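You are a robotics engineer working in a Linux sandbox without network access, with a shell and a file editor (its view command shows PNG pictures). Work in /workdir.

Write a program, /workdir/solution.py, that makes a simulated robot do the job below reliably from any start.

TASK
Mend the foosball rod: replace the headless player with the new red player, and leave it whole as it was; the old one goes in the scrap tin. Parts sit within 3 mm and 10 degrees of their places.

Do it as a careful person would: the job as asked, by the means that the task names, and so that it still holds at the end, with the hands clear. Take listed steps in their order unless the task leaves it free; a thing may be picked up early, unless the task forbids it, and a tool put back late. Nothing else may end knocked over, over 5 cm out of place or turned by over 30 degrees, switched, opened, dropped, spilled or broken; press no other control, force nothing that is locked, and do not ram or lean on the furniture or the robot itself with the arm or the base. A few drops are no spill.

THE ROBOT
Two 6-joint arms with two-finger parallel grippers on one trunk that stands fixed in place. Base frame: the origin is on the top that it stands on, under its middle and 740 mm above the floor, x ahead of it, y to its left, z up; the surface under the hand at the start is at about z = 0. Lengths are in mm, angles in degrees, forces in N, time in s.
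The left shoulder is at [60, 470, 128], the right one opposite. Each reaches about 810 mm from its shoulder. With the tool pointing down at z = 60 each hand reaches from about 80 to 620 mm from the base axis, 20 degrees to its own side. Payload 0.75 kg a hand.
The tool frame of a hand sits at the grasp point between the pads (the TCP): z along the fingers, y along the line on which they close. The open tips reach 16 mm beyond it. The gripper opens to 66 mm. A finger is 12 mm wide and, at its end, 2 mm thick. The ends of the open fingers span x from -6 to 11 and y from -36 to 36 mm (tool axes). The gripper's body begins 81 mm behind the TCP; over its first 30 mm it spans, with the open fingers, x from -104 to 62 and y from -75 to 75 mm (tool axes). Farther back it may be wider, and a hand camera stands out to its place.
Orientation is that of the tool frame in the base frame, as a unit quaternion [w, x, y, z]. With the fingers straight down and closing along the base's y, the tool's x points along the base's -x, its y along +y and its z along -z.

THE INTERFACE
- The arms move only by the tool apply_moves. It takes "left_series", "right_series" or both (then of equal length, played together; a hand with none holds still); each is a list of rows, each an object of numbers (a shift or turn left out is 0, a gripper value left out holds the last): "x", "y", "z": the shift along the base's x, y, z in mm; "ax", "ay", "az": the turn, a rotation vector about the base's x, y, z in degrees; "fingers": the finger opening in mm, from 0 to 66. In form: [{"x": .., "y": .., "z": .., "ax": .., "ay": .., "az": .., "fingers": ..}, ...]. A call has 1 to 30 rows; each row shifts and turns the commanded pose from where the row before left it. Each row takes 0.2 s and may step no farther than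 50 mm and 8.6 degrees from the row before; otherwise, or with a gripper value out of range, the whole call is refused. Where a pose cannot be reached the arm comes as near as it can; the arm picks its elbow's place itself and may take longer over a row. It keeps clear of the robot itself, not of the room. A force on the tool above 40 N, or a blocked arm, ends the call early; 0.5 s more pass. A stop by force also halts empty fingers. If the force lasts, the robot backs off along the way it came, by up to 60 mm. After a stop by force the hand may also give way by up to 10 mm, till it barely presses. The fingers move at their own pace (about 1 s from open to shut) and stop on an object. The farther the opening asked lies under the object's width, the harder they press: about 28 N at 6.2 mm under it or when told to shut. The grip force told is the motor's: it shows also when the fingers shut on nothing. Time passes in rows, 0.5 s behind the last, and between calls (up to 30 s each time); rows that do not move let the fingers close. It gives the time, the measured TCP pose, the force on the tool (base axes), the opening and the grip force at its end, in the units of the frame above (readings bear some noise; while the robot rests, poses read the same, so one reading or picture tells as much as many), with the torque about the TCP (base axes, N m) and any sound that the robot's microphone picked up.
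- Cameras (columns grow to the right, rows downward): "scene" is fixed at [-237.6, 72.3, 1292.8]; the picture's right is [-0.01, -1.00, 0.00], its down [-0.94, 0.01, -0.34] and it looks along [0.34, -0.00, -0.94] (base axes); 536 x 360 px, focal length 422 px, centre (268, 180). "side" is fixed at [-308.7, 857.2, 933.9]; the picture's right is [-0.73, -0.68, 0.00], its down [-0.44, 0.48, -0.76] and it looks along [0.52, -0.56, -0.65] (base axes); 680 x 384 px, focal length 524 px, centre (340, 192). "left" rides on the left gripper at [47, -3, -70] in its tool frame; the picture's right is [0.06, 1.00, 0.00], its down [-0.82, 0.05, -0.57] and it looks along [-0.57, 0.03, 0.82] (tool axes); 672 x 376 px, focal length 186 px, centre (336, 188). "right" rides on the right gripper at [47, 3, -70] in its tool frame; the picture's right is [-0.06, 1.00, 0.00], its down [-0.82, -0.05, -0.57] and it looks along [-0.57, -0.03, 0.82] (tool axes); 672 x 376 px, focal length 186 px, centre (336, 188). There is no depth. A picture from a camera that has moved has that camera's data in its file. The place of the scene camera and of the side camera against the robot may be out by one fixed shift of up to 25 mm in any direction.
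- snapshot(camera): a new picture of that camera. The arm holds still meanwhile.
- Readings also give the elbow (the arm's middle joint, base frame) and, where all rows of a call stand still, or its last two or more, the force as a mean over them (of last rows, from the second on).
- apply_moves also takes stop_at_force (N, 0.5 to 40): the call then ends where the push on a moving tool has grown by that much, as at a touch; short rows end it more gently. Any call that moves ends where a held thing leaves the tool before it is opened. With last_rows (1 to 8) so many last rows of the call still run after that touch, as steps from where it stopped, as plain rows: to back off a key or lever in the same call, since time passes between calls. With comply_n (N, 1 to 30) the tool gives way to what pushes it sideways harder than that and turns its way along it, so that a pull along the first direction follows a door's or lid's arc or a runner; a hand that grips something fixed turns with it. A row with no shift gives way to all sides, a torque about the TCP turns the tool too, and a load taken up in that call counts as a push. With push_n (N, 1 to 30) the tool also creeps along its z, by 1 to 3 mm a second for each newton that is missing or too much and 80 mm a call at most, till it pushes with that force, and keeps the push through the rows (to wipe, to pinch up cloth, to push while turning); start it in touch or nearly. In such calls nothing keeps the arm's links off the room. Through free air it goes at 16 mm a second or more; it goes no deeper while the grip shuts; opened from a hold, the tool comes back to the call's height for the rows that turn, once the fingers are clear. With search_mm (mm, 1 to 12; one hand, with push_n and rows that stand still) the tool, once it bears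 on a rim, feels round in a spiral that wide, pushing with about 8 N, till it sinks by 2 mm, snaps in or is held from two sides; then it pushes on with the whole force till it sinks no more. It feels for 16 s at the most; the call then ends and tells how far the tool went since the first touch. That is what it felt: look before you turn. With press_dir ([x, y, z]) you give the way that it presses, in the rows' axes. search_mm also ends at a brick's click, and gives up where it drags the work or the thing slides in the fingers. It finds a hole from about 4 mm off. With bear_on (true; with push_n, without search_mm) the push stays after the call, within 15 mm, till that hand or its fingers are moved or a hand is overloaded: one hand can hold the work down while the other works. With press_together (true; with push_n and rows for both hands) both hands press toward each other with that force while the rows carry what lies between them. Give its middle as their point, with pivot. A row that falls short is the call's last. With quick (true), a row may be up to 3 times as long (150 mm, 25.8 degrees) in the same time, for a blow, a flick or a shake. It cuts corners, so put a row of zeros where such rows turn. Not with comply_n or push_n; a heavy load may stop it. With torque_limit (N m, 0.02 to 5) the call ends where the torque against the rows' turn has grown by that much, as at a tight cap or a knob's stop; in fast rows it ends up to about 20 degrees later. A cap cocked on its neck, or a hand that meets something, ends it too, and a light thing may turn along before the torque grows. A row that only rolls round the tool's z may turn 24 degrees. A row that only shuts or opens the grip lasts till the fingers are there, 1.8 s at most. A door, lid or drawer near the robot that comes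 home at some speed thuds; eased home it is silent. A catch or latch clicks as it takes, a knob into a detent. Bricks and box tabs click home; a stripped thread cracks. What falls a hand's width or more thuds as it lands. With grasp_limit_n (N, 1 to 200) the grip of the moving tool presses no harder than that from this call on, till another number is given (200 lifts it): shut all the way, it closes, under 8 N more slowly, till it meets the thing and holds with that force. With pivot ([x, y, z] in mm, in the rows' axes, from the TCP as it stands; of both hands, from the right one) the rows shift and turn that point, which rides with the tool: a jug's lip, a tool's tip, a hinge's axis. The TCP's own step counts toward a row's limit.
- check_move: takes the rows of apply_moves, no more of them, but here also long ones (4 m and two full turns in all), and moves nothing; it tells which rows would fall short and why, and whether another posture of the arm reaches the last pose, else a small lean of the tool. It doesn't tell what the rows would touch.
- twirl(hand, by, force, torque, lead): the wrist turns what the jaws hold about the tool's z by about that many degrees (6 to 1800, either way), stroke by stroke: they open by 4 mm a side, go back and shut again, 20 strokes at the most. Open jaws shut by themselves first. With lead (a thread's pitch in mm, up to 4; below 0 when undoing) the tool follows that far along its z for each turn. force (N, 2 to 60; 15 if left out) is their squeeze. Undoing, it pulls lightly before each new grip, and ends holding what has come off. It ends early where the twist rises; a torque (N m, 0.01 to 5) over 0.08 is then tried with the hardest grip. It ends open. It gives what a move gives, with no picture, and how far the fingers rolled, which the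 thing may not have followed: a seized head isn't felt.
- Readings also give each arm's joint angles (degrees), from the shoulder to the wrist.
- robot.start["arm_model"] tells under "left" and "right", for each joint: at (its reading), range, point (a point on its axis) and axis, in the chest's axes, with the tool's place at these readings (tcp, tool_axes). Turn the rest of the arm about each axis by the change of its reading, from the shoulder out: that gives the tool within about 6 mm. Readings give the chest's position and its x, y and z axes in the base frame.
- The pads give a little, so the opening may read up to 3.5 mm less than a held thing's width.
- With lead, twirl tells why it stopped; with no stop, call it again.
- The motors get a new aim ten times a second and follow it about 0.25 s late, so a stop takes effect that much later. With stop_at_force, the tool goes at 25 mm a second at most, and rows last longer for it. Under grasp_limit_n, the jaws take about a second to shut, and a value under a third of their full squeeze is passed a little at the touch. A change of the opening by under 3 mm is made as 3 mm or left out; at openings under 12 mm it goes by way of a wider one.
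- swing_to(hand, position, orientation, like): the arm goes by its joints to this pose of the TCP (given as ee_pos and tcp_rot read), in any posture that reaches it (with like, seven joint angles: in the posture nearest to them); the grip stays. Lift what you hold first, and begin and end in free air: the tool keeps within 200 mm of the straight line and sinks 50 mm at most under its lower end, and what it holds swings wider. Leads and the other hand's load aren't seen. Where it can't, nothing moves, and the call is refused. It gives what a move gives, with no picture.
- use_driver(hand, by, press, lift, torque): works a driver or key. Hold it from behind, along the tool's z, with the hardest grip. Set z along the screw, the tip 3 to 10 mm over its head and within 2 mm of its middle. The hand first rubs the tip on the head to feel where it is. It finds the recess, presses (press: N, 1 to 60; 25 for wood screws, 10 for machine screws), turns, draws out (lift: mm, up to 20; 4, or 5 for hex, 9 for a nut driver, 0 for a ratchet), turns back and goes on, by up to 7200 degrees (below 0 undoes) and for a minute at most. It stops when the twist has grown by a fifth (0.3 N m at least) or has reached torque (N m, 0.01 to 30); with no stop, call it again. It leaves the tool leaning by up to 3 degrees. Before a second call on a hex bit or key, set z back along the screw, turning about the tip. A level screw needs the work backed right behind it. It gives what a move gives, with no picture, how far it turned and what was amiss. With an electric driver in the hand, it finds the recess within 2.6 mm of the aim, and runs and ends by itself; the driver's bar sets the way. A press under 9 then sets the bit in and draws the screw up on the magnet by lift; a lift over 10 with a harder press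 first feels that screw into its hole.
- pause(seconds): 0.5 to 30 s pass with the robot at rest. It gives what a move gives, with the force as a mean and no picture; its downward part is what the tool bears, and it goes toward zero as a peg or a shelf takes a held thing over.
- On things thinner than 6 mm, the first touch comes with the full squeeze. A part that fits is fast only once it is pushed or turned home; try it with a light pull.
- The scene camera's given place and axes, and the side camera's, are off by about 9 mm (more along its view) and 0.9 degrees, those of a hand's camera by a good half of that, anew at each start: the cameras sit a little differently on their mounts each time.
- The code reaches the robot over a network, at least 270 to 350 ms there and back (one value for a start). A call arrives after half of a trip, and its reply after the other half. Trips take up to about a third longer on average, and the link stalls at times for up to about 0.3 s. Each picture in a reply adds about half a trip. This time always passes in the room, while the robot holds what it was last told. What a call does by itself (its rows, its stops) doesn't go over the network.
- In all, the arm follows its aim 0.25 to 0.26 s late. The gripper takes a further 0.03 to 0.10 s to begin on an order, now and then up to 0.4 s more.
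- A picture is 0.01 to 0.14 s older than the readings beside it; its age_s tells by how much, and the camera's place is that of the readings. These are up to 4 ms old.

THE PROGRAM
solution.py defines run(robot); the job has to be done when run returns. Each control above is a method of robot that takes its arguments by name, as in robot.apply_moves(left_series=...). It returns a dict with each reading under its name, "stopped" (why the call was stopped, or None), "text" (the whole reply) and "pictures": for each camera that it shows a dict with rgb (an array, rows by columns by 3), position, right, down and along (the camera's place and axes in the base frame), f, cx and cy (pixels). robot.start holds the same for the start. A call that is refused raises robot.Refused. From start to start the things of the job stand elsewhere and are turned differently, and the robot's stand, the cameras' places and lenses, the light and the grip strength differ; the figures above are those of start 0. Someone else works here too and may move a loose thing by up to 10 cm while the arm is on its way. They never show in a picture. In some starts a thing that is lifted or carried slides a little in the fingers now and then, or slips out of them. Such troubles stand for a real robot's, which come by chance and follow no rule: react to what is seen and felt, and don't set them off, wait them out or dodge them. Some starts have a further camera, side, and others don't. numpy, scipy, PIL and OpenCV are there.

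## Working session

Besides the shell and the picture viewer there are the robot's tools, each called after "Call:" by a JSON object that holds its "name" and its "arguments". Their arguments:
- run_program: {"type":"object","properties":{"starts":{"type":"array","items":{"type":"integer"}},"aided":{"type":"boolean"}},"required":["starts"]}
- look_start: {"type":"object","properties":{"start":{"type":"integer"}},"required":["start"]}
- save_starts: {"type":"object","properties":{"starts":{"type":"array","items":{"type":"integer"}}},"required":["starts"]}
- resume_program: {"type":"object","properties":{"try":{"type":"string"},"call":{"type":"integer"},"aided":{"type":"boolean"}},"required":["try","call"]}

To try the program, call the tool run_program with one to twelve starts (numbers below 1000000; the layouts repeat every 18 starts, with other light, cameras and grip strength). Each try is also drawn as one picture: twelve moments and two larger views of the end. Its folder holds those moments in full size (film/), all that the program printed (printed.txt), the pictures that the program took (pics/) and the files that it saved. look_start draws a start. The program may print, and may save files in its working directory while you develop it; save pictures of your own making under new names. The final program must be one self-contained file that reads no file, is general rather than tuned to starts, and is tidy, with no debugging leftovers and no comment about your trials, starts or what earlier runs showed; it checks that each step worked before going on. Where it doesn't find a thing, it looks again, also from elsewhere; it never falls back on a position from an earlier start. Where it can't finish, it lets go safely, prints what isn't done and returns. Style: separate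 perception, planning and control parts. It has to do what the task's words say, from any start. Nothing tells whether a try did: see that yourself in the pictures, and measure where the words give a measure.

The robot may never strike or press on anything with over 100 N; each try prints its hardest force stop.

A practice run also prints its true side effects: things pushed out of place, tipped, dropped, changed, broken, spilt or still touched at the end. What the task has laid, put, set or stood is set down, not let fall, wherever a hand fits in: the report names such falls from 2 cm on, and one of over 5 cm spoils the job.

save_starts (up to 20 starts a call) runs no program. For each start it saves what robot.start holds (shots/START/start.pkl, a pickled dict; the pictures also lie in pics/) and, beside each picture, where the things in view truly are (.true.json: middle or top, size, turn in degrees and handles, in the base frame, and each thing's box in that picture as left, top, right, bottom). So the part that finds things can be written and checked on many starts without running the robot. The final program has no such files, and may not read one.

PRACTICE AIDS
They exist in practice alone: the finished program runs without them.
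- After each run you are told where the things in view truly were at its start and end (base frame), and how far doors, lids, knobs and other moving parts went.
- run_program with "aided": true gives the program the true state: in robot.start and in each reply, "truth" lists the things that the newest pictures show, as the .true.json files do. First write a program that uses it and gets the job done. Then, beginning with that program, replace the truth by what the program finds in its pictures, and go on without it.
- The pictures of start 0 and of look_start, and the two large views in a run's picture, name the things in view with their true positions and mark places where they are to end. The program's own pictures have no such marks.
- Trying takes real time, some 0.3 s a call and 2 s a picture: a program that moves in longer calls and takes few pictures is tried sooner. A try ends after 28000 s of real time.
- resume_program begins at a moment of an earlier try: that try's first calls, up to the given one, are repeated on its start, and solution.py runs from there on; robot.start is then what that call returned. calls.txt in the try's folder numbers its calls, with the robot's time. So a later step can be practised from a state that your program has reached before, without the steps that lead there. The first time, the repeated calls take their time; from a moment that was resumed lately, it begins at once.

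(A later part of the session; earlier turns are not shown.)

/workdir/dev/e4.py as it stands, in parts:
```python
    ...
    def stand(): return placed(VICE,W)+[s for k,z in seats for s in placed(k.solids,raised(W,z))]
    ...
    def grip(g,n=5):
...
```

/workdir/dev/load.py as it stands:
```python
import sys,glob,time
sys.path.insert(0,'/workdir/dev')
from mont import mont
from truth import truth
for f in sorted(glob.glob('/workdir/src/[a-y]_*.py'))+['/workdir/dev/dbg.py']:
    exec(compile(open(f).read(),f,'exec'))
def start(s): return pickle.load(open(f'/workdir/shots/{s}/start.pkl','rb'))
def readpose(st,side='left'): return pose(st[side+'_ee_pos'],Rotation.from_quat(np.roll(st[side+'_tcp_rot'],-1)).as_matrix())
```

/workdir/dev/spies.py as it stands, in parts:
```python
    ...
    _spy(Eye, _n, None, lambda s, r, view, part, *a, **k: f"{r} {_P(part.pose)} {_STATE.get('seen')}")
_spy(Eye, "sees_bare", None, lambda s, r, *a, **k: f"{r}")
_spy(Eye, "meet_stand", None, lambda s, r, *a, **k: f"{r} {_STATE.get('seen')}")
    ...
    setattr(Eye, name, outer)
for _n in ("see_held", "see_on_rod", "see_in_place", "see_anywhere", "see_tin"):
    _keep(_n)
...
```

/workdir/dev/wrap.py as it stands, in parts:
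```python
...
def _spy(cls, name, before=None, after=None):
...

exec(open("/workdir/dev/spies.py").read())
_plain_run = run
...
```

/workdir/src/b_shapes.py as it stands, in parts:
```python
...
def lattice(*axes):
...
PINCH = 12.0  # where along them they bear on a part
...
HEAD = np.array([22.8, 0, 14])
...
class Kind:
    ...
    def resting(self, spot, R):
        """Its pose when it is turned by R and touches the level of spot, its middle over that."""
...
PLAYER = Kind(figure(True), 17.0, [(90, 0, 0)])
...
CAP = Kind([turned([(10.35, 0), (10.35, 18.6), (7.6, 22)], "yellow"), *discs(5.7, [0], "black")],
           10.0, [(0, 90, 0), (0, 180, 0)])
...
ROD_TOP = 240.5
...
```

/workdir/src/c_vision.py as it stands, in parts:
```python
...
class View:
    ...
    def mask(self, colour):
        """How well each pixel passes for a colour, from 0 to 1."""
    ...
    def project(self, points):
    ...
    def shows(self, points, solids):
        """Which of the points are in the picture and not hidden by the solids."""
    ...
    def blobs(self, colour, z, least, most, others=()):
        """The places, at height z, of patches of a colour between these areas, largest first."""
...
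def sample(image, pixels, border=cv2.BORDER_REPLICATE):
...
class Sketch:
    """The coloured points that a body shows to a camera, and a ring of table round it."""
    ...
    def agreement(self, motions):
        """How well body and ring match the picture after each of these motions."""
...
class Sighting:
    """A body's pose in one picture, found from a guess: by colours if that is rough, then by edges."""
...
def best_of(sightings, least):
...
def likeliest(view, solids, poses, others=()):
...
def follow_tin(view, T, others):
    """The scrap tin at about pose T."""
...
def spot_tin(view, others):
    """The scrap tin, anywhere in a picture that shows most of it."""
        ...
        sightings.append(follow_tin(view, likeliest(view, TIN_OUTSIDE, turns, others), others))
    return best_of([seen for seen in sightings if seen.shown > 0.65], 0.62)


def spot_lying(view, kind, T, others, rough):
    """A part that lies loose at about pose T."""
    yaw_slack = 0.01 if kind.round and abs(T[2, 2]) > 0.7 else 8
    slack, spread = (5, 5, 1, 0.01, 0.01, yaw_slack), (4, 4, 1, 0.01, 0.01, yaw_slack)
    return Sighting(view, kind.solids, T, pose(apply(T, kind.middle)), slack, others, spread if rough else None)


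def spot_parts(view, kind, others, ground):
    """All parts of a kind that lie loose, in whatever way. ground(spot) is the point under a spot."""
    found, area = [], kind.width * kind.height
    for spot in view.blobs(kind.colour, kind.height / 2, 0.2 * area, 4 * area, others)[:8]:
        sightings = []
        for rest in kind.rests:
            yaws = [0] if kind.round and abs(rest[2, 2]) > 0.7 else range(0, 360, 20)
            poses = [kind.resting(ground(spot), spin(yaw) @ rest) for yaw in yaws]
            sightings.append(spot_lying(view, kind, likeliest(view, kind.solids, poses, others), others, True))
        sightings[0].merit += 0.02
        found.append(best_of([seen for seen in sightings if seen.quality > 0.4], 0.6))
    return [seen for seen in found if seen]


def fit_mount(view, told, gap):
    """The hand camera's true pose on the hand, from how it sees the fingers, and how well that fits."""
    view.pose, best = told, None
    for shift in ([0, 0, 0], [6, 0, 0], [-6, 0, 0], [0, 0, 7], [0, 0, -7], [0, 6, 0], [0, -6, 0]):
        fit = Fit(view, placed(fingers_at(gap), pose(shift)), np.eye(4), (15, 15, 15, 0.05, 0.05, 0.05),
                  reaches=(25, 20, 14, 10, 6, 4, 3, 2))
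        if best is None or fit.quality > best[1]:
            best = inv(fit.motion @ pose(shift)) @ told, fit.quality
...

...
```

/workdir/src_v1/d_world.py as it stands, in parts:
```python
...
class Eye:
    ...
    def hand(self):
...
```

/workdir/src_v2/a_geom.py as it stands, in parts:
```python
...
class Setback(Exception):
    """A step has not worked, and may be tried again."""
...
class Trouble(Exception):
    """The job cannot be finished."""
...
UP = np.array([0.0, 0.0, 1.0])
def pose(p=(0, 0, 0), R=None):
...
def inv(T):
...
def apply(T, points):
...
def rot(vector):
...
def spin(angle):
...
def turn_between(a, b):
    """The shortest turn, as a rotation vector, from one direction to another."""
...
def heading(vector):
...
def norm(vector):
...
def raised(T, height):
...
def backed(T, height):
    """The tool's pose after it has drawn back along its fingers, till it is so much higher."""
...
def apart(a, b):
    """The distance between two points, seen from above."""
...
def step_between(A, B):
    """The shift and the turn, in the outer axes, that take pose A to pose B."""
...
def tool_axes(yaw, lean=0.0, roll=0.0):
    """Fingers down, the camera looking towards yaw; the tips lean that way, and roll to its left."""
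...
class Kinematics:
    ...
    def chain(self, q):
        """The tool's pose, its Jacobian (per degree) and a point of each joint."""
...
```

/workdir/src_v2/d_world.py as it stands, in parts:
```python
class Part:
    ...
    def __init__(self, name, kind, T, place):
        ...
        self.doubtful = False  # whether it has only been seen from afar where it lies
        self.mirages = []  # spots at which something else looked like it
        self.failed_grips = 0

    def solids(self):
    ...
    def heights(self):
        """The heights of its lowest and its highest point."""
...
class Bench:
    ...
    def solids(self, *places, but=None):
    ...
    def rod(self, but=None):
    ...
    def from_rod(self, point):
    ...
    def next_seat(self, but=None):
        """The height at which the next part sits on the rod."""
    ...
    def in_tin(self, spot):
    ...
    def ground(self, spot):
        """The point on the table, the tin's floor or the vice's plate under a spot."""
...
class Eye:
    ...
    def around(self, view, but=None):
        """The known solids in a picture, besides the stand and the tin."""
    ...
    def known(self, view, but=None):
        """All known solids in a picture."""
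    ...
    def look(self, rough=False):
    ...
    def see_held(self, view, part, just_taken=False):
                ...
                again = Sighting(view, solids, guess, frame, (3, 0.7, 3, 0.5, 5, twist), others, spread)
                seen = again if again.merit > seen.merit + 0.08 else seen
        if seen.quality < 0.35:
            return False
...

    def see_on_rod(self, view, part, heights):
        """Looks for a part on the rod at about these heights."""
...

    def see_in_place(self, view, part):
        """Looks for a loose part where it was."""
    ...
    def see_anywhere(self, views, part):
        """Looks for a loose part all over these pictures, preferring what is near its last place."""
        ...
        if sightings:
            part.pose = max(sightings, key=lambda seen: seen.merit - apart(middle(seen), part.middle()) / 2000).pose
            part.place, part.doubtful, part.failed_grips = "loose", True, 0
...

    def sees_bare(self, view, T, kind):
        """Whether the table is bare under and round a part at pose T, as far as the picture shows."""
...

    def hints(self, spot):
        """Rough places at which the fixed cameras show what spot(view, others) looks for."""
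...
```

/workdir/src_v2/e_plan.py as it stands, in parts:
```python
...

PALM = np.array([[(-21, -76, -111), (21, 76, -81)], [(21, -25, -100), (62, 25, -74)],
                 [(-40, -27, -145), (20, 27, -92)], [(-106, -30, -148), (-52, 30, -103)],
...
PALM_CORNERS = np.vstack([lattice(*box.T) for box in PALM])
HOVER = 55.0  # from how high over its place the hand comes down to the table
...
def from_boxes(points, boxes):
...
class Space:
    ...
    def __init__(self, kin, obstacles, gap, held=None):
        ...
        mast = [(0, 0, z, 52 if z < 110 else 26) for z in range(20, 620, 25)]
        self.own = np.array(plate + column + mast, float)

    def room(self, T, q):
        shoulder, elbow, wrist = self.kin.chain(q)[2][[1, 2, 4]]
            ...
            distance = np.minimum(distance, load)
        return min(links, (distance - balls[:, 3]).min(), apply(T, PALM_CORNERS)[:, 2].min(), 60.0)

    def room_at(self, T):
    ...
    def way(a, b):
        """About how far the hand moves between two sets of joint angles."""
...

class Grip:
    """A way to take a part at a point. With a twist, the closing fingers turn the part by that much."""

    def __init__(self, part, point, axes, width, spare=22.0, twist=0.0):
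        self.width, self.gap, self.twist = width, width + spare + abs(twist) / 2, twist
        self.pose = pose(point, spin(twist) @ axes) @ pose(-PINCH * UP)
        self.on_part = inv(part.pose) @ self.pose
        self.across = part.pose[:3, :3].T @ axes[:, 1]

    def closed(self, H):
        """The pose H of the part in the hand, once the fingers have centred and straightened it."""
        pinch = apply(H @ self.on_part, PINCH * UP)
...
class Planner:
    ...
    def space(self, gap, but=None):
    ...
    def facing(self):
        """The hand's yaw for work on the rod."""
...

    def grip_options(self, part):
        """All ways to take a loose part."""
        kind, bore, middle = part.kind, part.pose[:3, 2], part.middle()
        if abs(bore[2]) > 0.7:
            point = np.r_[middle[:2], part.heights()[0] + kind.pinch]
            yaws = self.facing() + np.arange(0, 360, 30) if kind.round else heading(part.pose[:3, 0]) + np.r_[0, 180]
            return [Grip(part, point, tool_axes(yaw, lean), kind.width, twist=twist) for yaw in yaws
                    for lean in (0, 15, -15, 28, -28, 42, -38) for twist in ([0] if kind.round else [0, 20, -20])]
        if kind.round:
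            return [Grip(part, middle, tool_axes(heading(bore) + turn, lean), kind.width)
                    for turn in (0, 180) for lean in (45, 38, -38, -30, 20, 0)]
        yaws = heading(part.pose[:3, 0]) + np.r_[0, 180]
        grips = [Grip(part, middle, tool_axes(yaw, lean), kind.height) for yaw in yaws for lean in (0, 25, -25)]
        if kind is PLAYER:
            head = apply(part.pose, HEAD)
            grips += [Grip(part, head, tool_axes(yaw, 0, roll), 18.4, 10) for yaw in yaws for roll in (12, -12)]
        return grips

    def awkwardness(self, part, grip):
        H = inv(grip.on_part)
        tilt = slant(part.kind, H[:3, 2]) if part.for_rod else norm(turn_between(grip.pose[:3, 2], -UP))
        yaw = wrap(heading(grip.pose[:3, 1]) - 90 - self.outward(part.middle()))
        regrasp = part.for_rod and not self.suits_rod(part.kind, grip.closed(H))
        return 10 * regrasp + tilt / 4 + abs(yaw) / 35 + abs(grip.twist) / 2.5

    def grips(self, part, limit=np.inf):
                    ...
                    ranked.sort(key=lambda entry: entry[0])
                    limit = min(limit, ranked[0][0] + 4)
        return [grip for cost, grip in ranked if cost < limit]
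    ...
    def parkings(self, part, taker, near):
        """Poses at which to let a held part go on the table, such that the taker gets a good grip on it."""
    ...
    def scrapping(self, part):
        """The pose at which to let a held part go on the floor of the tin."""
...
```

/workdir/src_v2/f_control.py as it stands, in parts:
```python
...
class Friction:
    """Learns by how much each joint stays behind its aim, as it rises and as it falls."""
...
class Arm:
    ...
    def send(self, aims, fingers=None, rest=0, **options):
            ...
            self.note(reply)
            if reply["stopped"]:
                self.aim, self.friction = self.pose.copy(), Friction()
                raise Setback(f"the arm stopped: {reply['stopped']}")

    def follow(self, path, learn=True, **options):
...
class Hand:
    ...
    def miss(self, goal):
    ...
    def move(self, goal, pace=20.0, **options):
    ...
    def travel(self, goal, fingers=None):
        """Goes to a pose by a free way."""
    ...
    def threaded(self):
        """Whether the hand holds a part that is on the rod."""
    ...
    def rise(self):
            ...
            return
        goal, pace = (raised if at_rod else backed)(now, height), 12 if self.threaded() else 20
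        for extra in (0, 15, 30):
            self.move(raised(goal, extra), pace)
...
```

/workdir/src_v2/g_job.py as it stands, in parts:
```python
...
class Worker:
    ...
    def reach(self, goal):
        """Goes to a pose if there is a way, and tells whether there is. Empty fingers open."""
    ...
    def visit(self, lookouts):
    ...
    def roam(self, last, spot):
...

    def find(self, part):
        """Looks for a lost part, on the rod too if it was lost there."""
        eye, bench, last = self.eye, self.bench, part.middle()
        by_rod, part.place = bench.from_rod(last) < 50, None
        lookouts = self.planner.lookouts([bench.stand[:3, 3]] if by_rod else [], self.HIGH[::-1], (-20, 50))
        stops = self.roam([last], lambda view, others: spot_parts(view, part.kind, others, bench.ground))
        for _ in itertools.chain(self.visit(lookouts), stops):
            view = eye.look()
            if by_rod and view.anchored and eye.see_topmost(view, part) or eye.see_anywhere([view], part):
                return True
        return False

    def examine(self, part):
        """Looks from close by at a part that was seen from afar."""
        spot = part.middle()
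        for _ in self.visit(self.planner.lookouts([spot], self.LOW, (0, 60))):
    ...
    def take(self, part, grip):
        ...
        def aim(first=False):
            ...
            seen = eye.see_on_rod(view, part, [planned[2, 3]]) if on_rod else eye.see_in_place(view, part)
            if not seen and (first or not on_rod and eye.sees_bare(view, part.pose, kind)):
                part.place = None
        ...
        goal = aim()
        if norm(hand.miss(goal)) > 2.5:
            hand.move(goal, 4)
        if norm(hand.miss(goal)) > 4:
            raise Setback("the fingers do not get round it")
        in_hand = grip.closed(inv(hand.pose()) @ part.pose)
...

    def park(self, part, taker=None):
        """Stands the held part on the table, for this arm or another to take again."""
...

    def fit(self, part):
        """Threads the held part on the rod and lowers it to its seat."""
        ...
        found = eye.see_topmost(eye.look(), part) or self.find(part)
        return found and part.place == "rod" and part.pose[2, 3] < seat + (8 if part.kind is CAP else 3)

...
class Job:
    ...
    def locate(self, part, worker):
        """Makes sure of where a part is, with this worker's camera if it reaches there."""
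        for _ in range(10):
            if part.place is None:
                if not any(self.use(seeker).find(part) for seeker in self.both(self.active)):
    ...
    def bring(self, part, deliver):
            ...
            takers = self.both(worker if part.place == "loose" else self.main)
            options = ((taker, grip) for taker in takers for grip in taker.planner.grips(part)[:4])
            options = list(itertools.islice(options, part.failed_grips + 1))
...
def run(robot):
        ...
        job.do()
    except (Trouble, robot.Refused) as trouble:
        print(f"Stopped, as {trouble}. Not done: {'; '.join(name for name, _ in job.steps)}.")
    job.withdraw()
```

```bash
cd /workdir; python3 - <<'E'
def sub(f,a,b,n=1):
    s=open(f).read(); assert s.count(a)>=1,(f,a); assert n==0 or s.count(a)==n,(f,a,s.count(a)); open(f,'w').write(s.replace(a,b))
def between(f,a,b,new):
    s=open(f).read(); i=s.index(a); j=s.index(b,i); open(f,'w').write(s[:i]+new+s[j:])
B,C,D,E,F,G=['src/'+n+'.py' for n in ('b_shapes','c_vision','d_world','e_plan','f_control','g_job')]

sub(C,'''    return best_of([seen for seen in sightings if seen.shown > 0.65], 0.62)''','''    return best_of([seen for seen in sightings if seen.shown > 0.6], 0.8)''')
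between(C,'def spot_lying(','def fit_mount(','''def spot_lying(view, kind, T, others, rough):
    """A part that lies loose at about pose T, flat on its ground or propped on something."""
    yaw = 0.01 if kind.round and abs(T[2, 2]) > 0.7 else 8
    tilt = 0.01 if kind.round or np.abs(T[2, 1:3]).max() > 0.998 else 4
    frame = pose(apply(T, kind.middle), spin(heading(T[:3, 0])))
    slack, spread = (5, 5, 1, tilt / 2, tilt, yaw), (4, 4, 1, tilt / 2, tilt, yaw)
    return Sighting(view, kind.solids, T, frame, slack, others, spread if rough else None)


def spot_parts(view, kind, others, ground):
    """All parts of a kind that lie loose, in whatever way. ground(spot) is the point under a spot."""
    def sighting(spot, rest):
        yaws = [0] if kind.round and abs(rest[2, 2]) > 0.7 else range(0, 360, 20)
        poses = [kind.resting(ground(spot), spin(yaw) @ rest) for yaw in yaws]
        return spot_lying(view, kind, likeliest(view, kind.solids, poses, others), others, True)

    found, area = [], kind.width * kind.height
    for spot in view.blobs(kind.colour, kind.height / 2, 0.2 * area, 4 * area, others)[:8]:
        sightings = [sighting(spot, rest) for rest in kind.rests]
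        sightings[0].merit += 0.02
        if not kind.round and 0.4 < max(seen.merit for seen in sightings) < 0.85:
            propped = [sighting(spot, rot([0, tilt, 0]) @ rest) for rest in kind.rests for tilt in (22, -22)]
            sightings += [seen for seen in propped if seen.merit > max(flat.merit for flat in sightings) + 0.06]
        found.append(best_of([seen for seen in sightings if seen.quality > 0.4], 0.6))
    return [seen for seen in found if seen]


''')

sub(D,'''        self.mirages = []  # spots at which something else looked like it
''','''        self.lost_at = T[:3, 3]  # its last certain place, while it is lost or doubtful
        self.mirages = []  # spots at which something else looked like it
''')
sub(D,'''                seen = again if again.merit > seen.merit + 0.08 else seen
''','''                seen = again if again.merit > seen.merit + (0.08 if again.quality > 0.6 else 0.2) else seen
''')
between(D,'    def see_on_rod(','    def see_in_place(','''    def see_on_rod(self, view, part, heights, quality=0.45):
        """Looks for a part on the rod at about these heights."""
        others, kind = self.known(view, part), part.kind
        guess = likeliest(view, kind.solids, [raised(self.bench.stand, z) for z in heights], others)
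        slack = (0.7, 0.7, 2, 0.3, 0.3, 0.01 if kind.round else 4)
        seen = Sighting(view, kind.solids, guess, guess, slack, others)
        if seen.quality < quality or seen.body < 0.6:
            return False
        part.pose, part.place, part.doubtful = seen.pose, "rod", False
        return True

    def see_topmost(self, view, part):
        """Looks for a part on the rod: on its seat, or else higher up."""
        seat = self.bench.next_seat(part)
        return (self.see_on_rod(view, part, [seat], 0.62)
                or self.see_on_rod(view, part, np.arange(seat, ROD_TOP - 4, 6), 0.55))

''')
sub(D,'''seen.merit - apart(middle(seen), part.middle()) / 2000).pose''','''seen.merit - apart(middle(seen), part.lost_at) / 2000).pose''')
between(D,'    def sees_bare(','    def hints(','''    def misses(self, view, part):
        """Whether the picture shows that a loose part is not where it was."""
        sketch = Sketch(view, part.solids(), self.known(view, part))
        return sketch.shown > 0.3 and sketch.agreement(np.eye(4)[None])[0, 0] < 0.5

    def sees_bare(self, view, T, kind):
        """Whether the table is bare under and round a part at pose T, as far as the picture shows."""
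        middle, radius = apply(T, kind.corners.mean(axis=0)) * [1, 1, 0], 22 if kind.round else 58
        points = middle + lattice(*[np.arange(-radius, radius, 3)] * 2, [0])
        outside = np.abs(apply(inv(T), points) - kind.box.mean(axis=0)) - np.ptp(kind.box, axis=0) / 2
        points = points[(outside.max(axis=1) < 10) & view.shows(points, self.known(view))]
        return len(points) < 10 or sample(view.mask("wood"), view.project(points)[None]).mean() > 0.8

    def see_tin(self, views):
        """Looks for the tin all over these pictures."""
        seen = best_of(filter(None, (spot_tin(view, self.around(view) + self.bench.rod()) for view in views)), 0)
        if seen:
            self.bench.tin = seen.pose
        return seen is not None

    def see_tin_in_place(self, view):
        """Looks for the tin where it was, and takes it to be there if that place is hidden."""
        seen = follow_tin(view, self.bench.tin, self.around(view) + self.bench.rod())
        if seen.score > 0.8 and seen.quality > 0.55:
            self.bench.tin = seen.pose
            return True
        return seen.shown < 0.3

''')

sub(E,'''        self.own = np.array(plate + column + mast, float)
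''','''        self.own = np.array(plate + column + mast, float)
        self.barred = np.array([x, y, 20])  # the robot keeps its hand 124 mm from here
''')
sub(E,'''        return min(links, (distance - balls[:, 3]).min(), apply(T, PALM_CORNERS)[:, 2].min(), 60.0)
''','''        allowed = 3 * (from_boxes(apply(inv(T), self.barred[None]), self.boxes)[0] - 124)
        return min(links, allowed, (distance - balls[:, 3]).min(), apply(T, PALM_CORNERS)[:, 2].min(), 60.0)
''')
sub(E,'[(-21, -76, -111), (21, 76, -81)]','[(-21, -76, -111), (21, 76, -78)]')
E
sed -n 1,12p src/e_plan.py; export OMP_NUM_THREADS=1 OPENBLAS_NUM_THREADS=1; grep -n "take> ==== left headless" -A14 runs/017_start5/trace.txt | cut -c1-220 | head -60;  python3 dev/t28b.py | head -17
```

```text
# ======================================================================
# Planning
# ======================================================================

PALM = np.array([[(-21, -76, -111), (21, 76, -78)], [(21, -25, -100), (62, 25, -74)],
                 [(-40, -27, -145), (20, 27, -92)], [(-106, -30, -148), (-52, 30, -103)],
                 [(-36, -36, -236), (36, 36, -138)]], float)
PALM_CORNERS = np.vstack([lattice(*box.T) for box in PALM])
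HOVER = 55.0  # from how high over its place the hand comes down to the table

127:[ 87  178.6 c   32] take> ==== left headless player rod [238.1  97.3 130. ] yaw -90.1 tilt 0.0 grip [238.1  97.3 161.5] y-90 l0 r0 gap 41
128-[ 88  183.6 c   33] travel< goal [238.1  97.3 286.5] y-90 l0 r0 miss [2.2 0.2 1.6] rot [-0.2 -0.  -0.2] F [ -9.   16.  -12.9] gap 39.9
129-[ 89  183.6 c   33] anchor< True [ 0.  0. -0. -0. -0.  0.] q 0.91 n 297
130-[ 89  183.6 c   33] see_on_rod< True [238.   97.3 130.5] yaw -90.1 tilt 0.0 q 0.88 sc 0.91 body 0.91 shown 0.88
131-[ 90  187.9 c   33] move< goal [238.1  97.3 161.5] miss [2.3 0.  4.4] rot [-0.1 -0.2  0.3] F [ 2.9 -1.6 17.9] gap 39.9
132-[ 91  187.9 c   33] anchor< True [ 0.  -0.1  0.1  0.  -0.   0. ] q 0.87 n 477
133-[ 91  187.9 c   33] see_on_rod< True [237.9  97.3 130. ] yaw -90.1 tilt 0.1 q 0.82 sc 0.92 body 0.92 shown 0.91
134-[ 92  190.1 c   33] move< goal [238.1  97.3 161.5] miss [ 2.7 -0.5  4.7] rot [-0.3 -0.3  0.4] F [ 5.  -5.2 19.6] gap 39.9
135-[ 92  190.1 c   33] take! Setback the fingers do not get round it
136-[ 92  190.1 c   33] recover> ==== left
137-[ 94  192.8 c   33] fingers< 40.6 -> 39.9 at [240.8  96.7 166.1] F [ 4.5 -4.3 17.7]
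138-[ 95  195.5 c   33] move< goal [240.8  96.7 286.5] miss [-1.5 -0.3 -0.8] rot [ 0.  -0.2 -0. ] F [ -8.1  16.7 -12.1] gap 39.9
139:[ 95  195.5 c   33] take> ==== left headless player rod [237.9  97.3 130. ] yaw -90.1 tilt 0.1 grip [237.9  97.3 161.5] y-90 l0 r0 gap 41
140-[ 96  196.8 c   33] travel< goal [237.9  97.3 286.5] y-90 l0 r0 miss [-0.2 -1.4  0.5] rot [-0.2  0.  -0.3] F [ -8.1  17.3 -13.7] gap 39.9
141-[ 97  196.8 c   33] anchor< True [-0.  0. -0. -0. -0.  0.] q 0.92 n 300
142-[ 97  196.8 c   33] see_on_rod< True [238.1  97.2 130.1] yaw -90.1 tilt 0.0 q 0.85 sc 0.92 body 0.92 shown 0.88
143-[ 98  201.1 c   33] move< goal [237.9  97.3 161.5] miss [ 0.7 -0.4  4.2] rot [-0.3  0.1 -0.2] F [ 1.  -6.7 19.1] gap 39.9
144-[ 99  201.1 c   34] anchor< True [-0.  -0.2 -0.1  0.   0.  -0. ] q 0.86 n 478
145-[ 99  201.1 c   34] see_on_rod< True [238.1  97.5 130.2] yaw -90.1 tilt 0.1 q 0.79 sc 0.92 body 0.92 shown 0.92
146-[100  203.3 c   34] move< goal [237.9  97.3 161.5] miss [ 0.7 -0.6  4.1] rot [-0.5  0.1 -0.1] F [ 3.4 -4.9 19.5] gap 39.9
147-[100  203.3 c   34] take! Setback the fingers do not get round it
148-[100  203.3 c   34] recover> ==== left
149-[102  206.1 c   34] fingers< 40.6 -> 39.9 at [239.   97.4 165. ] F [ 4.4 -6.3 19.7]
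150-[103  208.8 c   34] move< goal [239.   97.4 286.5] miss [ 0.7 -1.3 -1. ] rot [-0.2 -0.  -0.1] F [ -7.6  17.2 -12.3] gap 39.9
151:[103  208.8 c   34] take> ==== left headless player rod [238.1  97.5 130.2] yaw -90.1 tilt 0.1 grip [238.1  97.5 161.7] y-90 l0 r0 gap 41
152-[104  210.1 c   34] travel< goal [238.1  97.5 286.5] y-90 l0 r0 miss [ 1.9 -0.3 -0.9] rot [-0.2 -0.2  0.2] F [ -6.9  16.5 -11.1] gap 39.9
153-[105  210.1 c   34] anchor< True [-0.  0.  0. -0. -0.  0.] q 0.91 n 302
154-[105  210.1 c   34] see_on_rod< True [238.1  97.3 130. ] yaw -90.2 tilt 0.0 q 0.86 sc 0.91 body 0.91 shown 0.89
155-[106  214.4 c   34] move< goal [238.1  97.5 161.7] miss [ 0.1 -1.3  4.6] rot [-0.4 -0.4 -0. ] F [ 3.9 -8.7 20. ] gap 39.9
156-[107  214.4 c   34] anchor< True [ 0.  -0.1 -0.   0.   0.  -0. ] q 0.86 n 481
157-[107  214.4 c   34] see_on_rod< True [238.1  97.4 130. ] yaw -90.1 tilt 0.1 q 0.78 sc 0.93 body 0.93 shown 0.92
158-[108  216.6 c   34] move< goal [238.1  97.5 161.7] miss [ 0.1 -1.3  4.3] rot [-0.4 -0.4 -0. ] F [ 2.8 -4.6 22. ] gap 39.9
159-[108  216.6 c   34] take! Setback the fingers do not get round it
160-[108  216.6 c   34] recover> ==== left
161-[110  219.3 c   34] fingers< 40.6 -> 39.9 at [238.3  96.2 165.9] F [ 1.9 -3.7 19.8]
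162-[111  222.2 c   34] move< goal [238.3  96.2 286.5] miss [-1.9 -0.8  1.3] rot [-0.  -0.  -0.1] F [ -6.6  15.6 -10.5] gap 39.9
163:[111  222.2 c   34] take> ==== left headless player rod [238.1  97.4 130. ] yaw -90.1 tilt 0.1 grip [238.1  97.4 162. ] y-90 l0 r0 gap 41
164-[112  223.5 c   34] travel< goal [238.1  97.4 286.5] y-90 l0 r0 miss [-1.9 -0.6  1.5] rot [-0.4  0.  -0.1] F [-6.1 13.1 -8.5] gap 39.9
165-[113  223.5 c   34] anchor< True [ 0.  0. -0. -0. -0. -0.] q 0.91 n 300
166-[113  223.5 c   35] see_on_rod< True [237.9  97.2 130.5] yaw -90.1 tilt 0.0 q 0.87 sc 0.91 body 0.91 shown 0.88
167-[114  227.7 c   35] move< goal [238.1  97.4 162. ] miss [-0.7  2.4  1.2] rot [-0.1  0.2  0.1] F [ 0.4 -1.7 17.8] gap 39.9
168-[115  227.7 c   35] anchor< True [-0.1 -0.  -0.   0.  -0.  -0. ] q 0.82 n 479
169-[115  227.7 c   35] see_on_rod< True [238.1  97.3 130.1] yaw -90.0 tilt 0.1 q 0.77 sc 0.93 body 0.93 shown 0.92
170-[116  229.8 c   35] move< goal [238.1  97.4 162. ] miss [0.2 1.2 2.1] rot [-0.2  0.1 -0. ] F [-12.3  27.6  -0.3] gap 39.9
171-[117  231.7 c   35] fingers< 0 -> 18.2 at [238.2  98.2 164.4] F [-10.2  24.8   1. ]
172-[118  231.7 c   35] see_held< True in_hand [-1.4  0.1 34. ] slant 0.1 pose [238.5  97.  130.2] yaw -90.0 tilt 0.3 q 0.72 sc 0.91 body 0.92 shown 0.91
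173-[118  231.7 c   35] park> ==== left headless player hand [238.5  97.  130.2] yaw -90.0 tilt 0.3
174-[119  236.1 c   35] move< goal [238.5  98.5 296.6] miss [-0.9  0.7 -0.6] rot [ 0.1 -0.1 -0.4] F [ -7.7  17.7 -13.5] gap 18.2
175-[120  236.1 c   35] anchor< True [-0. -0. -0.  0.  0. -0.] q 0.96 n 144
176-[120  236.1 c   35] see_held< True in_hand [-1.4  0.1 33.9] slant 0.1 pose [238.   98.  261.7] yaw -90.5 tilt 0.2 q 0.79 sc 0.91 body 0.92 shown 1.00
177-[121  240.8 c   36] travel< goal [187.3 -26.4  88.9] y-60 l0 r-0 miss [ 1.1  1.7 -1.3] rot [ 0.  -0.5 -0.1] F [ 1.  -3.4  5.3] gap 18.2
513 89
(np.int64(22), 'all', 0, [20], np.int64(120), array([129., 129., 130., 131., 132.]), np.int64(25))
(np.int64(22), 'body', 0, [80], np.int64(112), array([132., 133., 136., 144., 159.]), np.int64(73))
(np.int64(22), 'body', 0, [20, 50, 80], np.int64(112), array([132., 133., 136., 144., 159.]), np.int64(73))
(np.int64(23), 'all', 0, [0], np.int64(128), array([137., 138., 138., 139., 141.]), np.int64(25))
(np.int64(23), 'nocam', 0, [80], np.int64(116), array([127., 132., 133., 133., 136.]), np.int64(53))
(np.int64(23), 'nocam', 0, [20, 50, 80], np.int64(116), array([127., 132., 133., 133., 136.]), np.int64(53))
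(np.int64(24), 'all', -20, [20], np.int64(128), array([145., 145., 145., 145., 148.]), np.int64(39))
(np.int64(24), 'body', 0, [60], np.int64(122), array([138., 142., 148., 149., 164.]), np.int64(73))
(np.int64(23), 'all', 0, [0], np.int64(128), array([137., 138., 138., 139., 141.]), np.int64(25))
(np.int64(22), 'all', 0, [20], np.int64(120), array([129., 129., 130., 131., 132.]), np.int64(25))
(np.int64(25), 'all', 0, [40], np.int64(110), array([121., 121., 122., 124., 125.]), np.int64(29))
(np.int64(26), 'all', 0, [60], np.int64(104), array([115., 117., 118., 118., 122.]), np.int64(31))
(np.int64(26), 'all', 0, [0, 30, 60], np.int64(104), array([115., 117., 118., 118., 122.]), np.int64(32))
(np.int64(24), 'all', -20, [20], np.int64(128), array([145., 145., 145., 145., 148.]), np.int64(39))
(np.int64(25), 'all', -20, [0], np.int64(140), array([153., 153., 153., 156., 158.]), np.int64(40))
(np.int64(33), 'all', 0, [80], np.int64(98), array([109., 110., 110., 115., 116.]), np.int64(41))
```

```bash
cd /workdir; for d in runs/017_start*; do echo $d; grep "take> ==== left headless player rod" -A9 $d/trace.txt | grep -E "move<|fingers< 0" | head -3 | cut -c18-140; done; for d in runs/017_start*; do echo $d; grep "fit> ==== left new player" -A40 $d/trace.txt | grep -B3 -m1 -E "fingers<" | cut -c18-140; done
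```

```text
runs/017_start0
8] move< goal [146.4 107.5 161.5] miss [-0.2 -0.   3.7] rot [0.1 0.4 0.2] F [ 1.1 -3.9 15.1] gap 39.8
8] move< goal [146.4 107.5 161.5] miss [-0.  -0.3  3.6] rot [-0.3  0.4  0.2] F [ 2.6 -5.5 17.7] gap 39.8
8] fingers< 0 -> 18.3 at [146.5 107.1 165.2] F [ 2.2 -4.6 16.6]
runs/017_start1
4] move< goal [251.6 199.1 161.5] miss [-1.1 -0.3  4.4] rot [-0.1 -0.  -0.1] F [ 0.8 -1.8 19.3] gap 39.8
5] move< goal [251.6 199.1 161.5] miss [-0.5  0.1  4.1] rot [-0.3 -0.  -0.1] F [-1.5 -2.1 18.5] gap 39.8
5] move< goal [251.2 199.  161.5] miss [-1.3 -1.7  5.4] rot [-0.8 -0.3  0.1] F [ 2.4 -1.8 22.4] gap 39.8
runs/017_start10
8] move< goal [138.2 100.1 161.5] miss [0.4 1.4 1.8] rot [-0.1  0.1  0.2] F [ 0.3 -1.  15. ] gap 39.8
8] fingers< 0 -> 18.2 at [138.5 101.  163.4] F [ 1.2 -2.8 15.1]
runs/017_start11
4] move< goal [255.3 207.5 161.5] miss [ 1.1 -0.8  3.6] rot [-0.4 -0.3 -0.3] F [ 3.  -3.5 18.2] gap 39.9
4] move< goal [255.3 207.5 161.5] miss [ 1.3 -0.7  3.3] rot [-0.5 -0.4 -0.4] F [-0.9  1.7 10.7] gap 39.9
4] fingers< 0 -> 18.3 at [255.8 206.9 164.5] F [-1.   3.1 13. ]
runs/017_start12
8] move< goal [142.1  94.7 161.5] miss [ 0.2 -0.2  2.7] rot [-0.1  0.2  0.2] F [ 0.2 -5.  16.4] gap 39.8
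8] move< goal [142.1  94.7 161.5] miss [ 0.4 -0.5  2.6] rot [-0.5  0.2  0.2] F [ 0.8 -7.6 17.4] gap 39.8
8] fingers< 0 -> 18.4 at [142.6  94.1 164. ] F [ 0.8 -7.2 18.1]
runs/017_start2
4] move< goal [229.8  96.6 162. ] miss [0.1 0.8 1.2] rot [ 0.2  0.4 -0.2] F [ 3.1 -3.5 15.3] gap 39.8
5] fingers< 0 -> 18.2 at [230.2  96.7 162.7] F [ 3.4 -6.3 16.9]
runs/017_start3
0] move< goal [133.4  94.  161.5] miss [-0.8 -0.2  3. ] rot [-0.1  0.3 -0.1] F [-0.5 -3.9 16. ] gap 39.7
0] move< goal [133.4  94.  161.5] miss [-0.8 -0.3  3. ] rot [-0.3  0.3 -0.1] F [ 0.3 -5.2 17.6] gap 39.7
0] fingers< 0 -> 18.3 at [132.9  93.6 164.5] F [-0.7 -4.5 15.4]
runs/017_start4
6] move< goal [247.4 159.4 161.5] miss [1.3 1.9 2.3] rot [-0.1  0.2  0.2] F [ 0.9 -1.4  6.9] gap 39.8
6] move< goal [247.4 159.4 161.5] miss [1.1 1.6 0.8] rot [-0.1  0.1  0.3] F [ 0.1  2.3 10. ] gap 39.8
6] fingers< 0 -> 18.2 at [248.1 161.1 162.4] F [ 3.3  0.2 11.4]
runs/017_start5
3] move< goal [238.1  97.3 161.5] miss [2.3 0.  4.4] rot [-0.1 -0.2  0.3] F [ 2.9 -1.6 17.9] gap 39.9
3] move< goal [238.1  97.3 161.5] miss [ 2.7 -0.5  4.7] rot [-0.3 -0.3  0.4] F [ 5.  -5.2 19.6] gap 39.9
3] move< goal [237.9  97.3 161.5] miss [ 0.7 -0.4  4.2] rot [-0.3  0.1 -0.2] F [ 1.  -6.7 19.1] gap 39.9
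runs/017_start6
5] move< goal [242.4 200.1 161.5] miss [-0.   1.   2.3] rot [-0.2  0.1 -0.4] F [ 0.9 -2.6 17.4] gap 40.7
5] fingers< 0 -> 18.4 at [242.1 201.1 163.7] F [ 2.2 -3.4 17.4]
runs/017_start8
runs/017_start9
1] move< goal [232.6  99.1 161.5] miss [1.3 0.2 4. ] rot [-0.2 -0.2 -0.2] F [ 3.5 -6.6 20. ] gap 39.8
2] move< goal [232.6  99.1 161.5] miss [ 1.6 -0.2  4.3] rot [-0.6 -0.5 -0.4] F [ 4.3 -7.2 22. ] gap 39.8
2] move< goal [232.6  99.1 161.6] miss [-0.4 -0.7  4.6] rot [-0.7 -0.2  0.3] F [ 3.9 -6.7 22.3] gap 39.8
runs/017_start0
8] move< goal [147.2 107.3 169. ] miss [-0.2 -0.9 -0.3] rot [0.  0.1 0.3] F [ 0.3 -2.4  6.8] gap 18.3
8] move< goal [147.2 107.3 164. ] miss [ 0.  -0.4  0.6] rot [-0.1  0.2  0.4] F [-0.6 -3.5 12. ] gap 18.3
8] move< goal [147.2 107.3 160.5] miss [ 0.1 -0.4  3.6] rot [-0.5  0.1  0.5] F [ 0.9 -5.9 18.3] gap 18.3
8] fingers< 40.6 -> 40.6 at [147.4 107.2 164. ] F [-1.4 -1.1 12.7]
runs/017_start1
5] move< goal [251.9 201.2 168.9] miss [ 0.1 -0.6 -4.4] rot [0.6 0.2 0.4] F [-0.4 -0.1 10.9] gap 18.2
5] move< goal [251.9 201.2 163.9] miss [ 0.4 -0.  -0.8] rot [ 0.  -0.   0.4] F [ 7.3 -8.9  6.1] gap 18.2
5] move< goal [251.9 201.2 160.4] miss [ 0.2 -0.   2.8] rot [-0.1 -0.3  0.4] F [ 1.4  2.9 25.4] gap 18.2
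5] fingers< 40.6 -> 40.3 at [252.2 201.2 163.1] F [-0.3  1.3 23.1]
runs/017_start10
runs/017_start11
0] move< goal [257.1 335.4  30.7] miss [-0.9  0.5 -0.2] rot [0.3 0.5 0. ] F [1.9 0.3 6. ] gap 18.3
1] move< goal [257.1 335.4  27.2] miss [-0.3  0.   1.7] rot [0.  0.6 0.2] F [ 1.4  0.5 13.1] gap 18.3
1] move< goal [257.1 335.4  24.7] miss [ 0.1 -0.5  4.2] rot [-0.3  0.4 -0. ] F [-3.1  4.2 25.8] gap 18.3
1] fingers< 40.6 -> 40.2 at [256.3 336.   24.3] F [-0.2 -0.4  4.9]
runs/017_start12
runs/017_start2
8] move< goal [229.8  98.6 168.8] miss [ 0.3 -0.5 -1.3] rot [ 0.1  0.1 -0.5] F [ 0.8 -0.9  6.3] gap 18.0
8] move< goal [229.8  98.6 163.8] miss [ 0.1 -0.4  0.5] rot [ 0.1 -0.  -0.5] F [  5.7 -12.2   2.8] gap 18.0
8] move< goal [229.8  98.6 160.3] miss [ 0.1 -0.5  0. ] rot [-0.3 -0.2 -0.4] F [  6.6 -15.5   2.1] gap 18.0
8] fingers< 40.6 -> 40.0 at [229.8  98.3 160.5] F [  6.1 -11.2   0.5]
runs/017_start3
runs/017_start4
8] move< goal [247.3 162.2 168.6] miss [ 0.5 -0.3  0.4] rot [ 0.1 -0.   0. ] F [-1.   2.   8.6] gap 18.2
8] move< goal [247.3 162.2 163.6] miss [ 0.4 -0.4  0.8] rot [ 0.2 -0.3  0.4] F [0.8 0.3 7. ] gap 18.2
8] move< goal [247.3 162.2 160.1] miss [ 0.5 -0.3  1.3] rot [ 0.  -0.2 -0.1] F [ 4.3 -8.7 20.2] gap 18.2
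8] fingers< 40.6 -> 40.3 at [248.  161.  160.8] F [ 0.  -2.6  8.5]
runs/017_start5
9] move< goal [238.1  99.8 169. ] miss [-0.2 -0.2 -5.2] rot [ 0.3  0.3 -0.2] F [ 0.2 -1.8 10.2] gap 18.2
9] move< goal [238.1  99.8 164. ] miss [-0.2 -0.4 -0.7] rot [-0.1 -0.  -0.3] F [  6.4 -16.3   3.9] gap 18.2
9] move< goal [238.1  99.8 160.5] miss [-0.1 -0.4  2.5] rot [-0.4 -0.1 -0.3] F [ 2.1 -4.3 21.8] gap 18.2
9] fingers< 50.6 -> 50.2 at [238.1  99.4 163. ] F [-2.8  4.3 -2. ]
runs/017_start6
4] move< goal [242.1 199.8 169.1] miss [ 0.1  0.  -1.2] rot [ 0.3  0.3 -0. ] F [ 0.5 -0.9  6.5] gap 18.4
4] move< goal [242.1 199.8 164.1] miss [-0.2  0.  -0.1] rot [-0.   0.1 -0. ] F [  7.3 -12.2   2.3] gap 18.4
4] move< goal [242.1 199.8 160.6] miss [ 0.1 -0.3  2.6] rot [-0.3  0.  -0. ] F [-1.5  2.1 14.1] gap 18.4
4] fingers< 40.6 -> 40.2 at [242.2 199.5 163.1] F [ 2.8 -1.7  2.6]
runs/017_start8
runs/017_start9
2] move< goal [233.1  98.4 168.8] miss [-0.   0.2 -3. ] rot [0.3 0.2 0.1] F [ 3.  -6.1 19.1] gap 18.4
2] move< goal [233.1  98.4 163.8] miss [0.4 0.8 1.3] rot [ 0.  -0.1  0.1] F [  7.5 -14.5   3.6] gap 18.4
2] move< goal [233.1  98.4 160.3] miss [0.3 0.7 4.2] rot [-0.5 -0.3 -0. ] F [ 2.2  3.6 21.1] gap 18.4
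2] fingers< 40.6 -> 40.4 at [233.3  99.3 164.6] F [-0.9  0.2 -1. ]
```

```bash
cd /workdir; python3 - <<'E'
def sub(f,a,b,n=1):
    s=open(f).read(); assert s.count(a)>=1,(f,a); assert n==0 or s.count(a)==n,(f,a,s.count(a)); open(f,'w').write(s.replace(a,b))
def between(f,a,b,new):
    s=open(f).read(); i=s.index(a); j=s.index(b,i); open(f,'w').write(s[:i]+new+s[j:])
B,C,D,E,F,G=['src/'+n+'.py' for n in ('b_shapes','c_vision','d_world','e_plan','f_control','g_job')]
sub(E,'(21, 76, -78)]','(21, 76, -77)]')
between(E,'class Grip:','    def closed(','''class Grip:
    """A way to take a part at a point, across its direction across. The closing fingers turn it by misfit."""

    def __init__(self, part, point, axes, width, across=None, spare=22.0):
        across = axes[:, 1] if across is None else across * np.sign(across @ axes[:, 1])
        self.misfit = norm(turn_between(across, axes[:, 1]))
        self.width, self.gap = width, width + spare + self.misfit / 2
        self.pose = pose(point, axes) @ pose(-PINCH * UP)
        self.on_part, self.across = inv(part.pose) @ self.pose, part.pose[:3, :3].T @ across

''')
between(E,'    def grip_options(','    def awkwardness(','''    def grip_options(self, part):
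        """All ways to take a loose part."""
        kind, middle, (length, side, bore) = part.kind, part.middle(), part.pose[:3, :3].T
        standing, leans = abs(bore[2]) > 0.7, (0, 15, -15, 28, -28, 42, -38)
        point, yaws = middle + (kind.pinch - kind.height / 2) * UP, heading(length) + np.array([0, 180])
        if kind.round and standing:
            return [Grip(part, point, tool_axes(self.facing() + turn, lean), kind.width)
                    for turn in range(0, 360, 30) for lean in leans]
        if kind.round:
            return [Grip(part, middle, tool_axes(heading(bore) + turn, lean), kind.width)
                    for turn in (0, 180) for lean in (45, 38, -38, -30, 20, 0)]
        misfits = ((0, 0), (20, 0), (-20, 0), (0, 14), (0, -14))
        if standing:
            return [Grip(part, point, tool_axes(yaw + twist, lean, roll), kind.width, side)
                    for yaw in yaws for lean in leans for twist, roll in misfits]
        grips = [Grip(part, middle, tool_axes(yaw + twist, lean), kind.height, bore)
                 for yaw in yaws for lean in (0, 25, -25) for twist in (0, 20, -20)]
        if kind is PLAYER:
            head = apply(part.pose, HEAD)
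            grips += [Grip(part, head, tool_axes(yaw, 0, roll), 18.4, spare=10) for yaw in yaws for roll in (12, -12)]
        return grips

''')
sub(E,'abs(grip.twist) / 2.5','grip.misfit / 2.5')
sub(E,'limit = min(limit, ranked[0][0] + 4)','limit = min(limit, ranked[0][0] + 4 + 3 * part.failed_grips)')

sub(F,'''            if reply["stopped"]:
                self.aim, self.friction = self.pose.copy(), Friction()
                raise Setback(f"the arm stopped: {reply['stopped']}")
''','''            if reply["stopped"] or "out of reach" in reply["text"]:
                self.aim, self.friction = self.pose.copy(), Friction()
                raise Setback(f"the arm stopped: {reply['stopped'] or 'it gets no farther'}")
''')
sub(F,'''        goal, pace = (raised if at_rod else backed)(now, height), 12 if self.threaded() else 20
''','''        space, pace = self.planner.space(self.arm.gap), 12 if self.threaded() else 20
        goals = [raised(now, height)] if at_rod else [backed(now, height), raised(now, height)]
        goal = max(goals, key=lambda T: min(space.room_at(T), 3))
''')

between(G,'    def find(self, part):','    def examine(','''    def find(self, part):
        """Looks for a lost part, on the rod too if it was lost there."""
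        eye, bench, part.place = self.eye, self.bench, None
        if not part.doubtful:
            part.lost_at = part.middle()
        by_rod = bench.from_rod(part.lost_at) < 50
        lookouts = self.planner.lookouts([bench.stand[:3, 3]] if by_rod else [], self.HIGH[::-1], (-20, 50))
        stops = self.roam([part.lost_at], lambda view, others: spot_parts(view, part.kind, others, bench.ground))
        for _ in itertools.chain(self.visit(lookouts), stops):
            view = eye.look()
            if by_rod and view.anchored and eye.see_topmost(view, part) or eye.see_anywhere([view], part):
                return True
        return False

''')
sub(G,'(first or not on_rod and eye.sees_bare(view, part.pose, kind))','(first or not on_rod and eye.misses(view, part))')
sub(G,'''        if norm(hand.miss(goal)) > 2.5:
            hand.move(goal, 4)
        if norm(hand.miss(goal)) > 4:
''','''        for allowed in (2.5, 4):
            if norm(hand.miss(goal)) > allowed:
                hand.move(goal, 4)
        if norm(hand.miss(goal)) > 4.5:
''')
between(G,'    def park(self','    def fit(self','''    def look_down(self, part):
        """Looks at where the held part is to go, and makes sure that it is still held as planned."""
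        view, planned = self.eye.look(), part.in_hand
        self.check_held(view, part)
        slide = step_between(planned, part.in_hand)
        if norm(slide[:3]) > 6 or norm(slide[3:]) > 6:
            raise Setback("it has slid in the fingers")
        return view

    def park(self, part, taker=None):
        """Stands the held part on the table, for this arm or another to take again."""
        self.lift(part)
        for T in itertools.islice(self.planner.parkings(part, (taker or self).planner, part.middle()), 8):
            if self.reach(backed(T @ inv(part.in_hand), HOVER)):
                if self.eye.sees_bare(self.look_down(part), T, part.kind):
                    return self.set_down(part, T) and part.place == "loose"
                self.bench.taken.append(T[:3, 3])
        raise Trouble(f"there is no room on the table for the {part.name}")

    def scrap(self, part):
        """Sets the held part down in the tin."""
        eye, bench = self.eye, self.bench
        self.lift(part)
        for height in (130, HOVER):
            T, tin = self.planner.scrapping(part), bench.tin
            self.hand.travel(backed(T @ inv(part.in_hand), height))
            if not (eye.see_tin_in_place(self.look_down(part)) or self.find_tin()):
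                raise Trouble("the scrap tin is nowhere to be seen")
            if apart(tin[:3, 3], bench.tin[:3, 3]) > (30 if height > HOVER else 8):
                raise Setback("the tin has moved")
        found = self.set_down(part, T)
        for _ in self.visit(self.planner.lookouts([bench.tin[:3, 3]], self.LOW)):
            if eye.see_tin([eye.look()]):
                break
        return found and bench.in_tin(part.middle())

''')
sub(G,'seat + (8 if part.kind is CAP else 3)','seat + (8 if part.kind is CAP else 4)')
sub(G,'for _ in range(10):\n            if part.place is None','for _ in range(16):\n            if part.place is None')
sub(G,'for grip in taker.planner.grips(part)[:4])','for grip in taker.planner.grips(part)[:6])')
sub(G,'''    except (Trouble, robot.Refused) as trouble:
        print(f"Stopped, as {trouble}. Not done: {'; '.join(name for name, _ in job.steps)}.")
    job.withdraw()''','''    except (Trouble, robot.Refused) as trouble:
        print(f"Stopped, as {trouble}. Not done: {'; '.join(name for name, _ in job.steps)}.")
    with suppress(robot.Refused):
        job.withdraw()''')
E
sed -i 's/^for _n in ("see_held", "see_on_rod", "see_in_place", "see_anywhere", "see_tin"):/for _n in ("see_held", "see_on_rod", "see_in_place", "see_anywhere", "see_tin", "see_tin_in_place"):/' dev/spies.py
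cat >> dev/spies.py <<'E'
E
python3 - <<'E'
s=open('/workdir/dev/spies.py').read()
s=s.replace('''_spy(Eye, "sees_bare"''','''_spy(Eye, "misses", None, lambda s, r, *a, **k: f"{r}")
_spy(Eye, "see_tin_in_place", None, lambda s, r, *a, **k: f"{r} {_P(s.bench.tin)} {_STATE.get('seen')}")
_spy(Eye, "sees_bare"''')
open('/workdir/dev/spies.py','w').write(s)
E
export OMP_NUM_THREADS=1 OPENBLAS_NUM_THREADS=1; python3 dev/t23.py 8 9 12 13 15 0 4 17
```

```text
 8 (100 50)3 (-100 -50)3 (150 125)2 (125 -50)2 (-50 -150)3 
   R looks (188 6 230 y74 l0 r0) (188 6 230 y45 l0 r0) - (257 0 230 y135 l0 r0) (239 0 230 y90 l0 r0)
   R grip (190 50 28 y90 l0 r0) scrap (290 -93 32 y90 l0 r0) room 21 new yaw 173 (143 335 28 y153 l15 r0)r15 c25 3.5s
 9 (75 125)3 (-100 50)3 (125 25)3 (150 200)2 (-50 -125)2 
   R looks (206 -4 230 y72 l0 r0) (162 22 230 y45 l0 r0) - (249 -9 230 y135 l0 r0) (239 -10 230 y90 l0 r0)
   R grip (190 -25 28 y120 l0 r0) scrap (286 -192 32 y82 l0 r0) room 19 new yaw -156 (210 353 29 y-156 l0 r0)r53 c3 4.3s
12 (100 50)2 (175 125)2 (-100 100)3 (125 -25)3 (100 -100)2 
   R looks (181 -1 230 y112 l0 r0) (124 -8 290 y45 l0 r0) (224 29 170 y-180 l0 r0) (149 -9 290 y135 l0 r0) (139 -10 285 y90 l0 r0)
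   R grip (240 0 28 y30 l0 r0) scrap (186 -192 32 y81 l0 r0) room 18 new yaw 38 (109 312 27 y-138 l-29 r-11)r22 c25 (109 312 27 y41 l29 r11)r22 c26 4.0s
13 (100 50)3 (-100 -50)3 (150 125)2 (125 -50)2 (-50 -150)2 
   R looks (188 6 230 y74 l0 r0) (188 6 230 y45 l0 r0) - (257 0 230 y135 l0 r0) (239 0 230 y90 l0 r0)
   R grip (190 50 28 y90 l0 r0) scrap (290 -93 32 y90 l0 r0) room 21 new yaw -69 (54 279 29 y-69 l0 r0)r60 c0 3.2s
15 (100 50)2 (175 125)2 (-125 75)2 (125 -25)2 (100 -100)2 
   R looks (181 -1 230 y112 l0 r0) (124 -8 290 y45 l0 r0) (224 29 170 y-180 l0 r0) (149 -9 290 y135 l0 r0) (139 -10 285 y90 l0 r0)
   R grip (240 0 28 y30 l0 r0) scrap (186 -192 32 y81 l0 r0) room 18 new yaw -50 (121 245 29 y-50 l0 r0)r28 c0 3.4s
 0 (100 50)2 (175 125)2 (-125 100)2 (125 -25)2 (100 -100)2 
   R looks (181 -1 230 y112 l0 r0) (124 -8 290 y45 l0 r0) (224 29 170 y-180 l0 r0) (149 -9 290 y135 l0 r0) (139 -10 285 y90 l0 r0)
   R grip (240 0 28 y30 l0 r0) scrap (186 -192 32 y81 l0 r0) room 18 new yaw 155 (134 243 28 y155 l0 r0)r13 c3 2.9s
 4 (100 75)2 (150 175)2 (125 -25)2 (25 150)3 (-25 -125)2 
   R looks (209 44 170 y73 l0 r0) (209 44 170 y45 l0 r0) - (257 -49 295 y135 l0 r0) (239 40 170 y90 l0 r0)
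   R grip (215 25 28 y30 l0 r0) scrap (288 -143 32 y86 l0 r0) room 20 new yaw -19 (107 173 29 y-19 l0 r0)r16 c1 3.2s
17 (100 50)2 (-100 -50)3 (150 125)2 (125 -50)2 (-50 -150)2 
   R looks (188 6 230 y74 l0 r0) (188 6 230 y45 l0 r0) - (257 0 230 y135 l0 r0) (239 0 230 y90 l0 r0)
   R grip (190 50 28 y90 l0 r0) scrap (290 -93 32 y90 l0 r0) room 21 new yaw -25 (225 291 29 y-45 l0 r0)r6 c8 (223 293 28 y-25 l15 r0)r9 c14 3.5s
```

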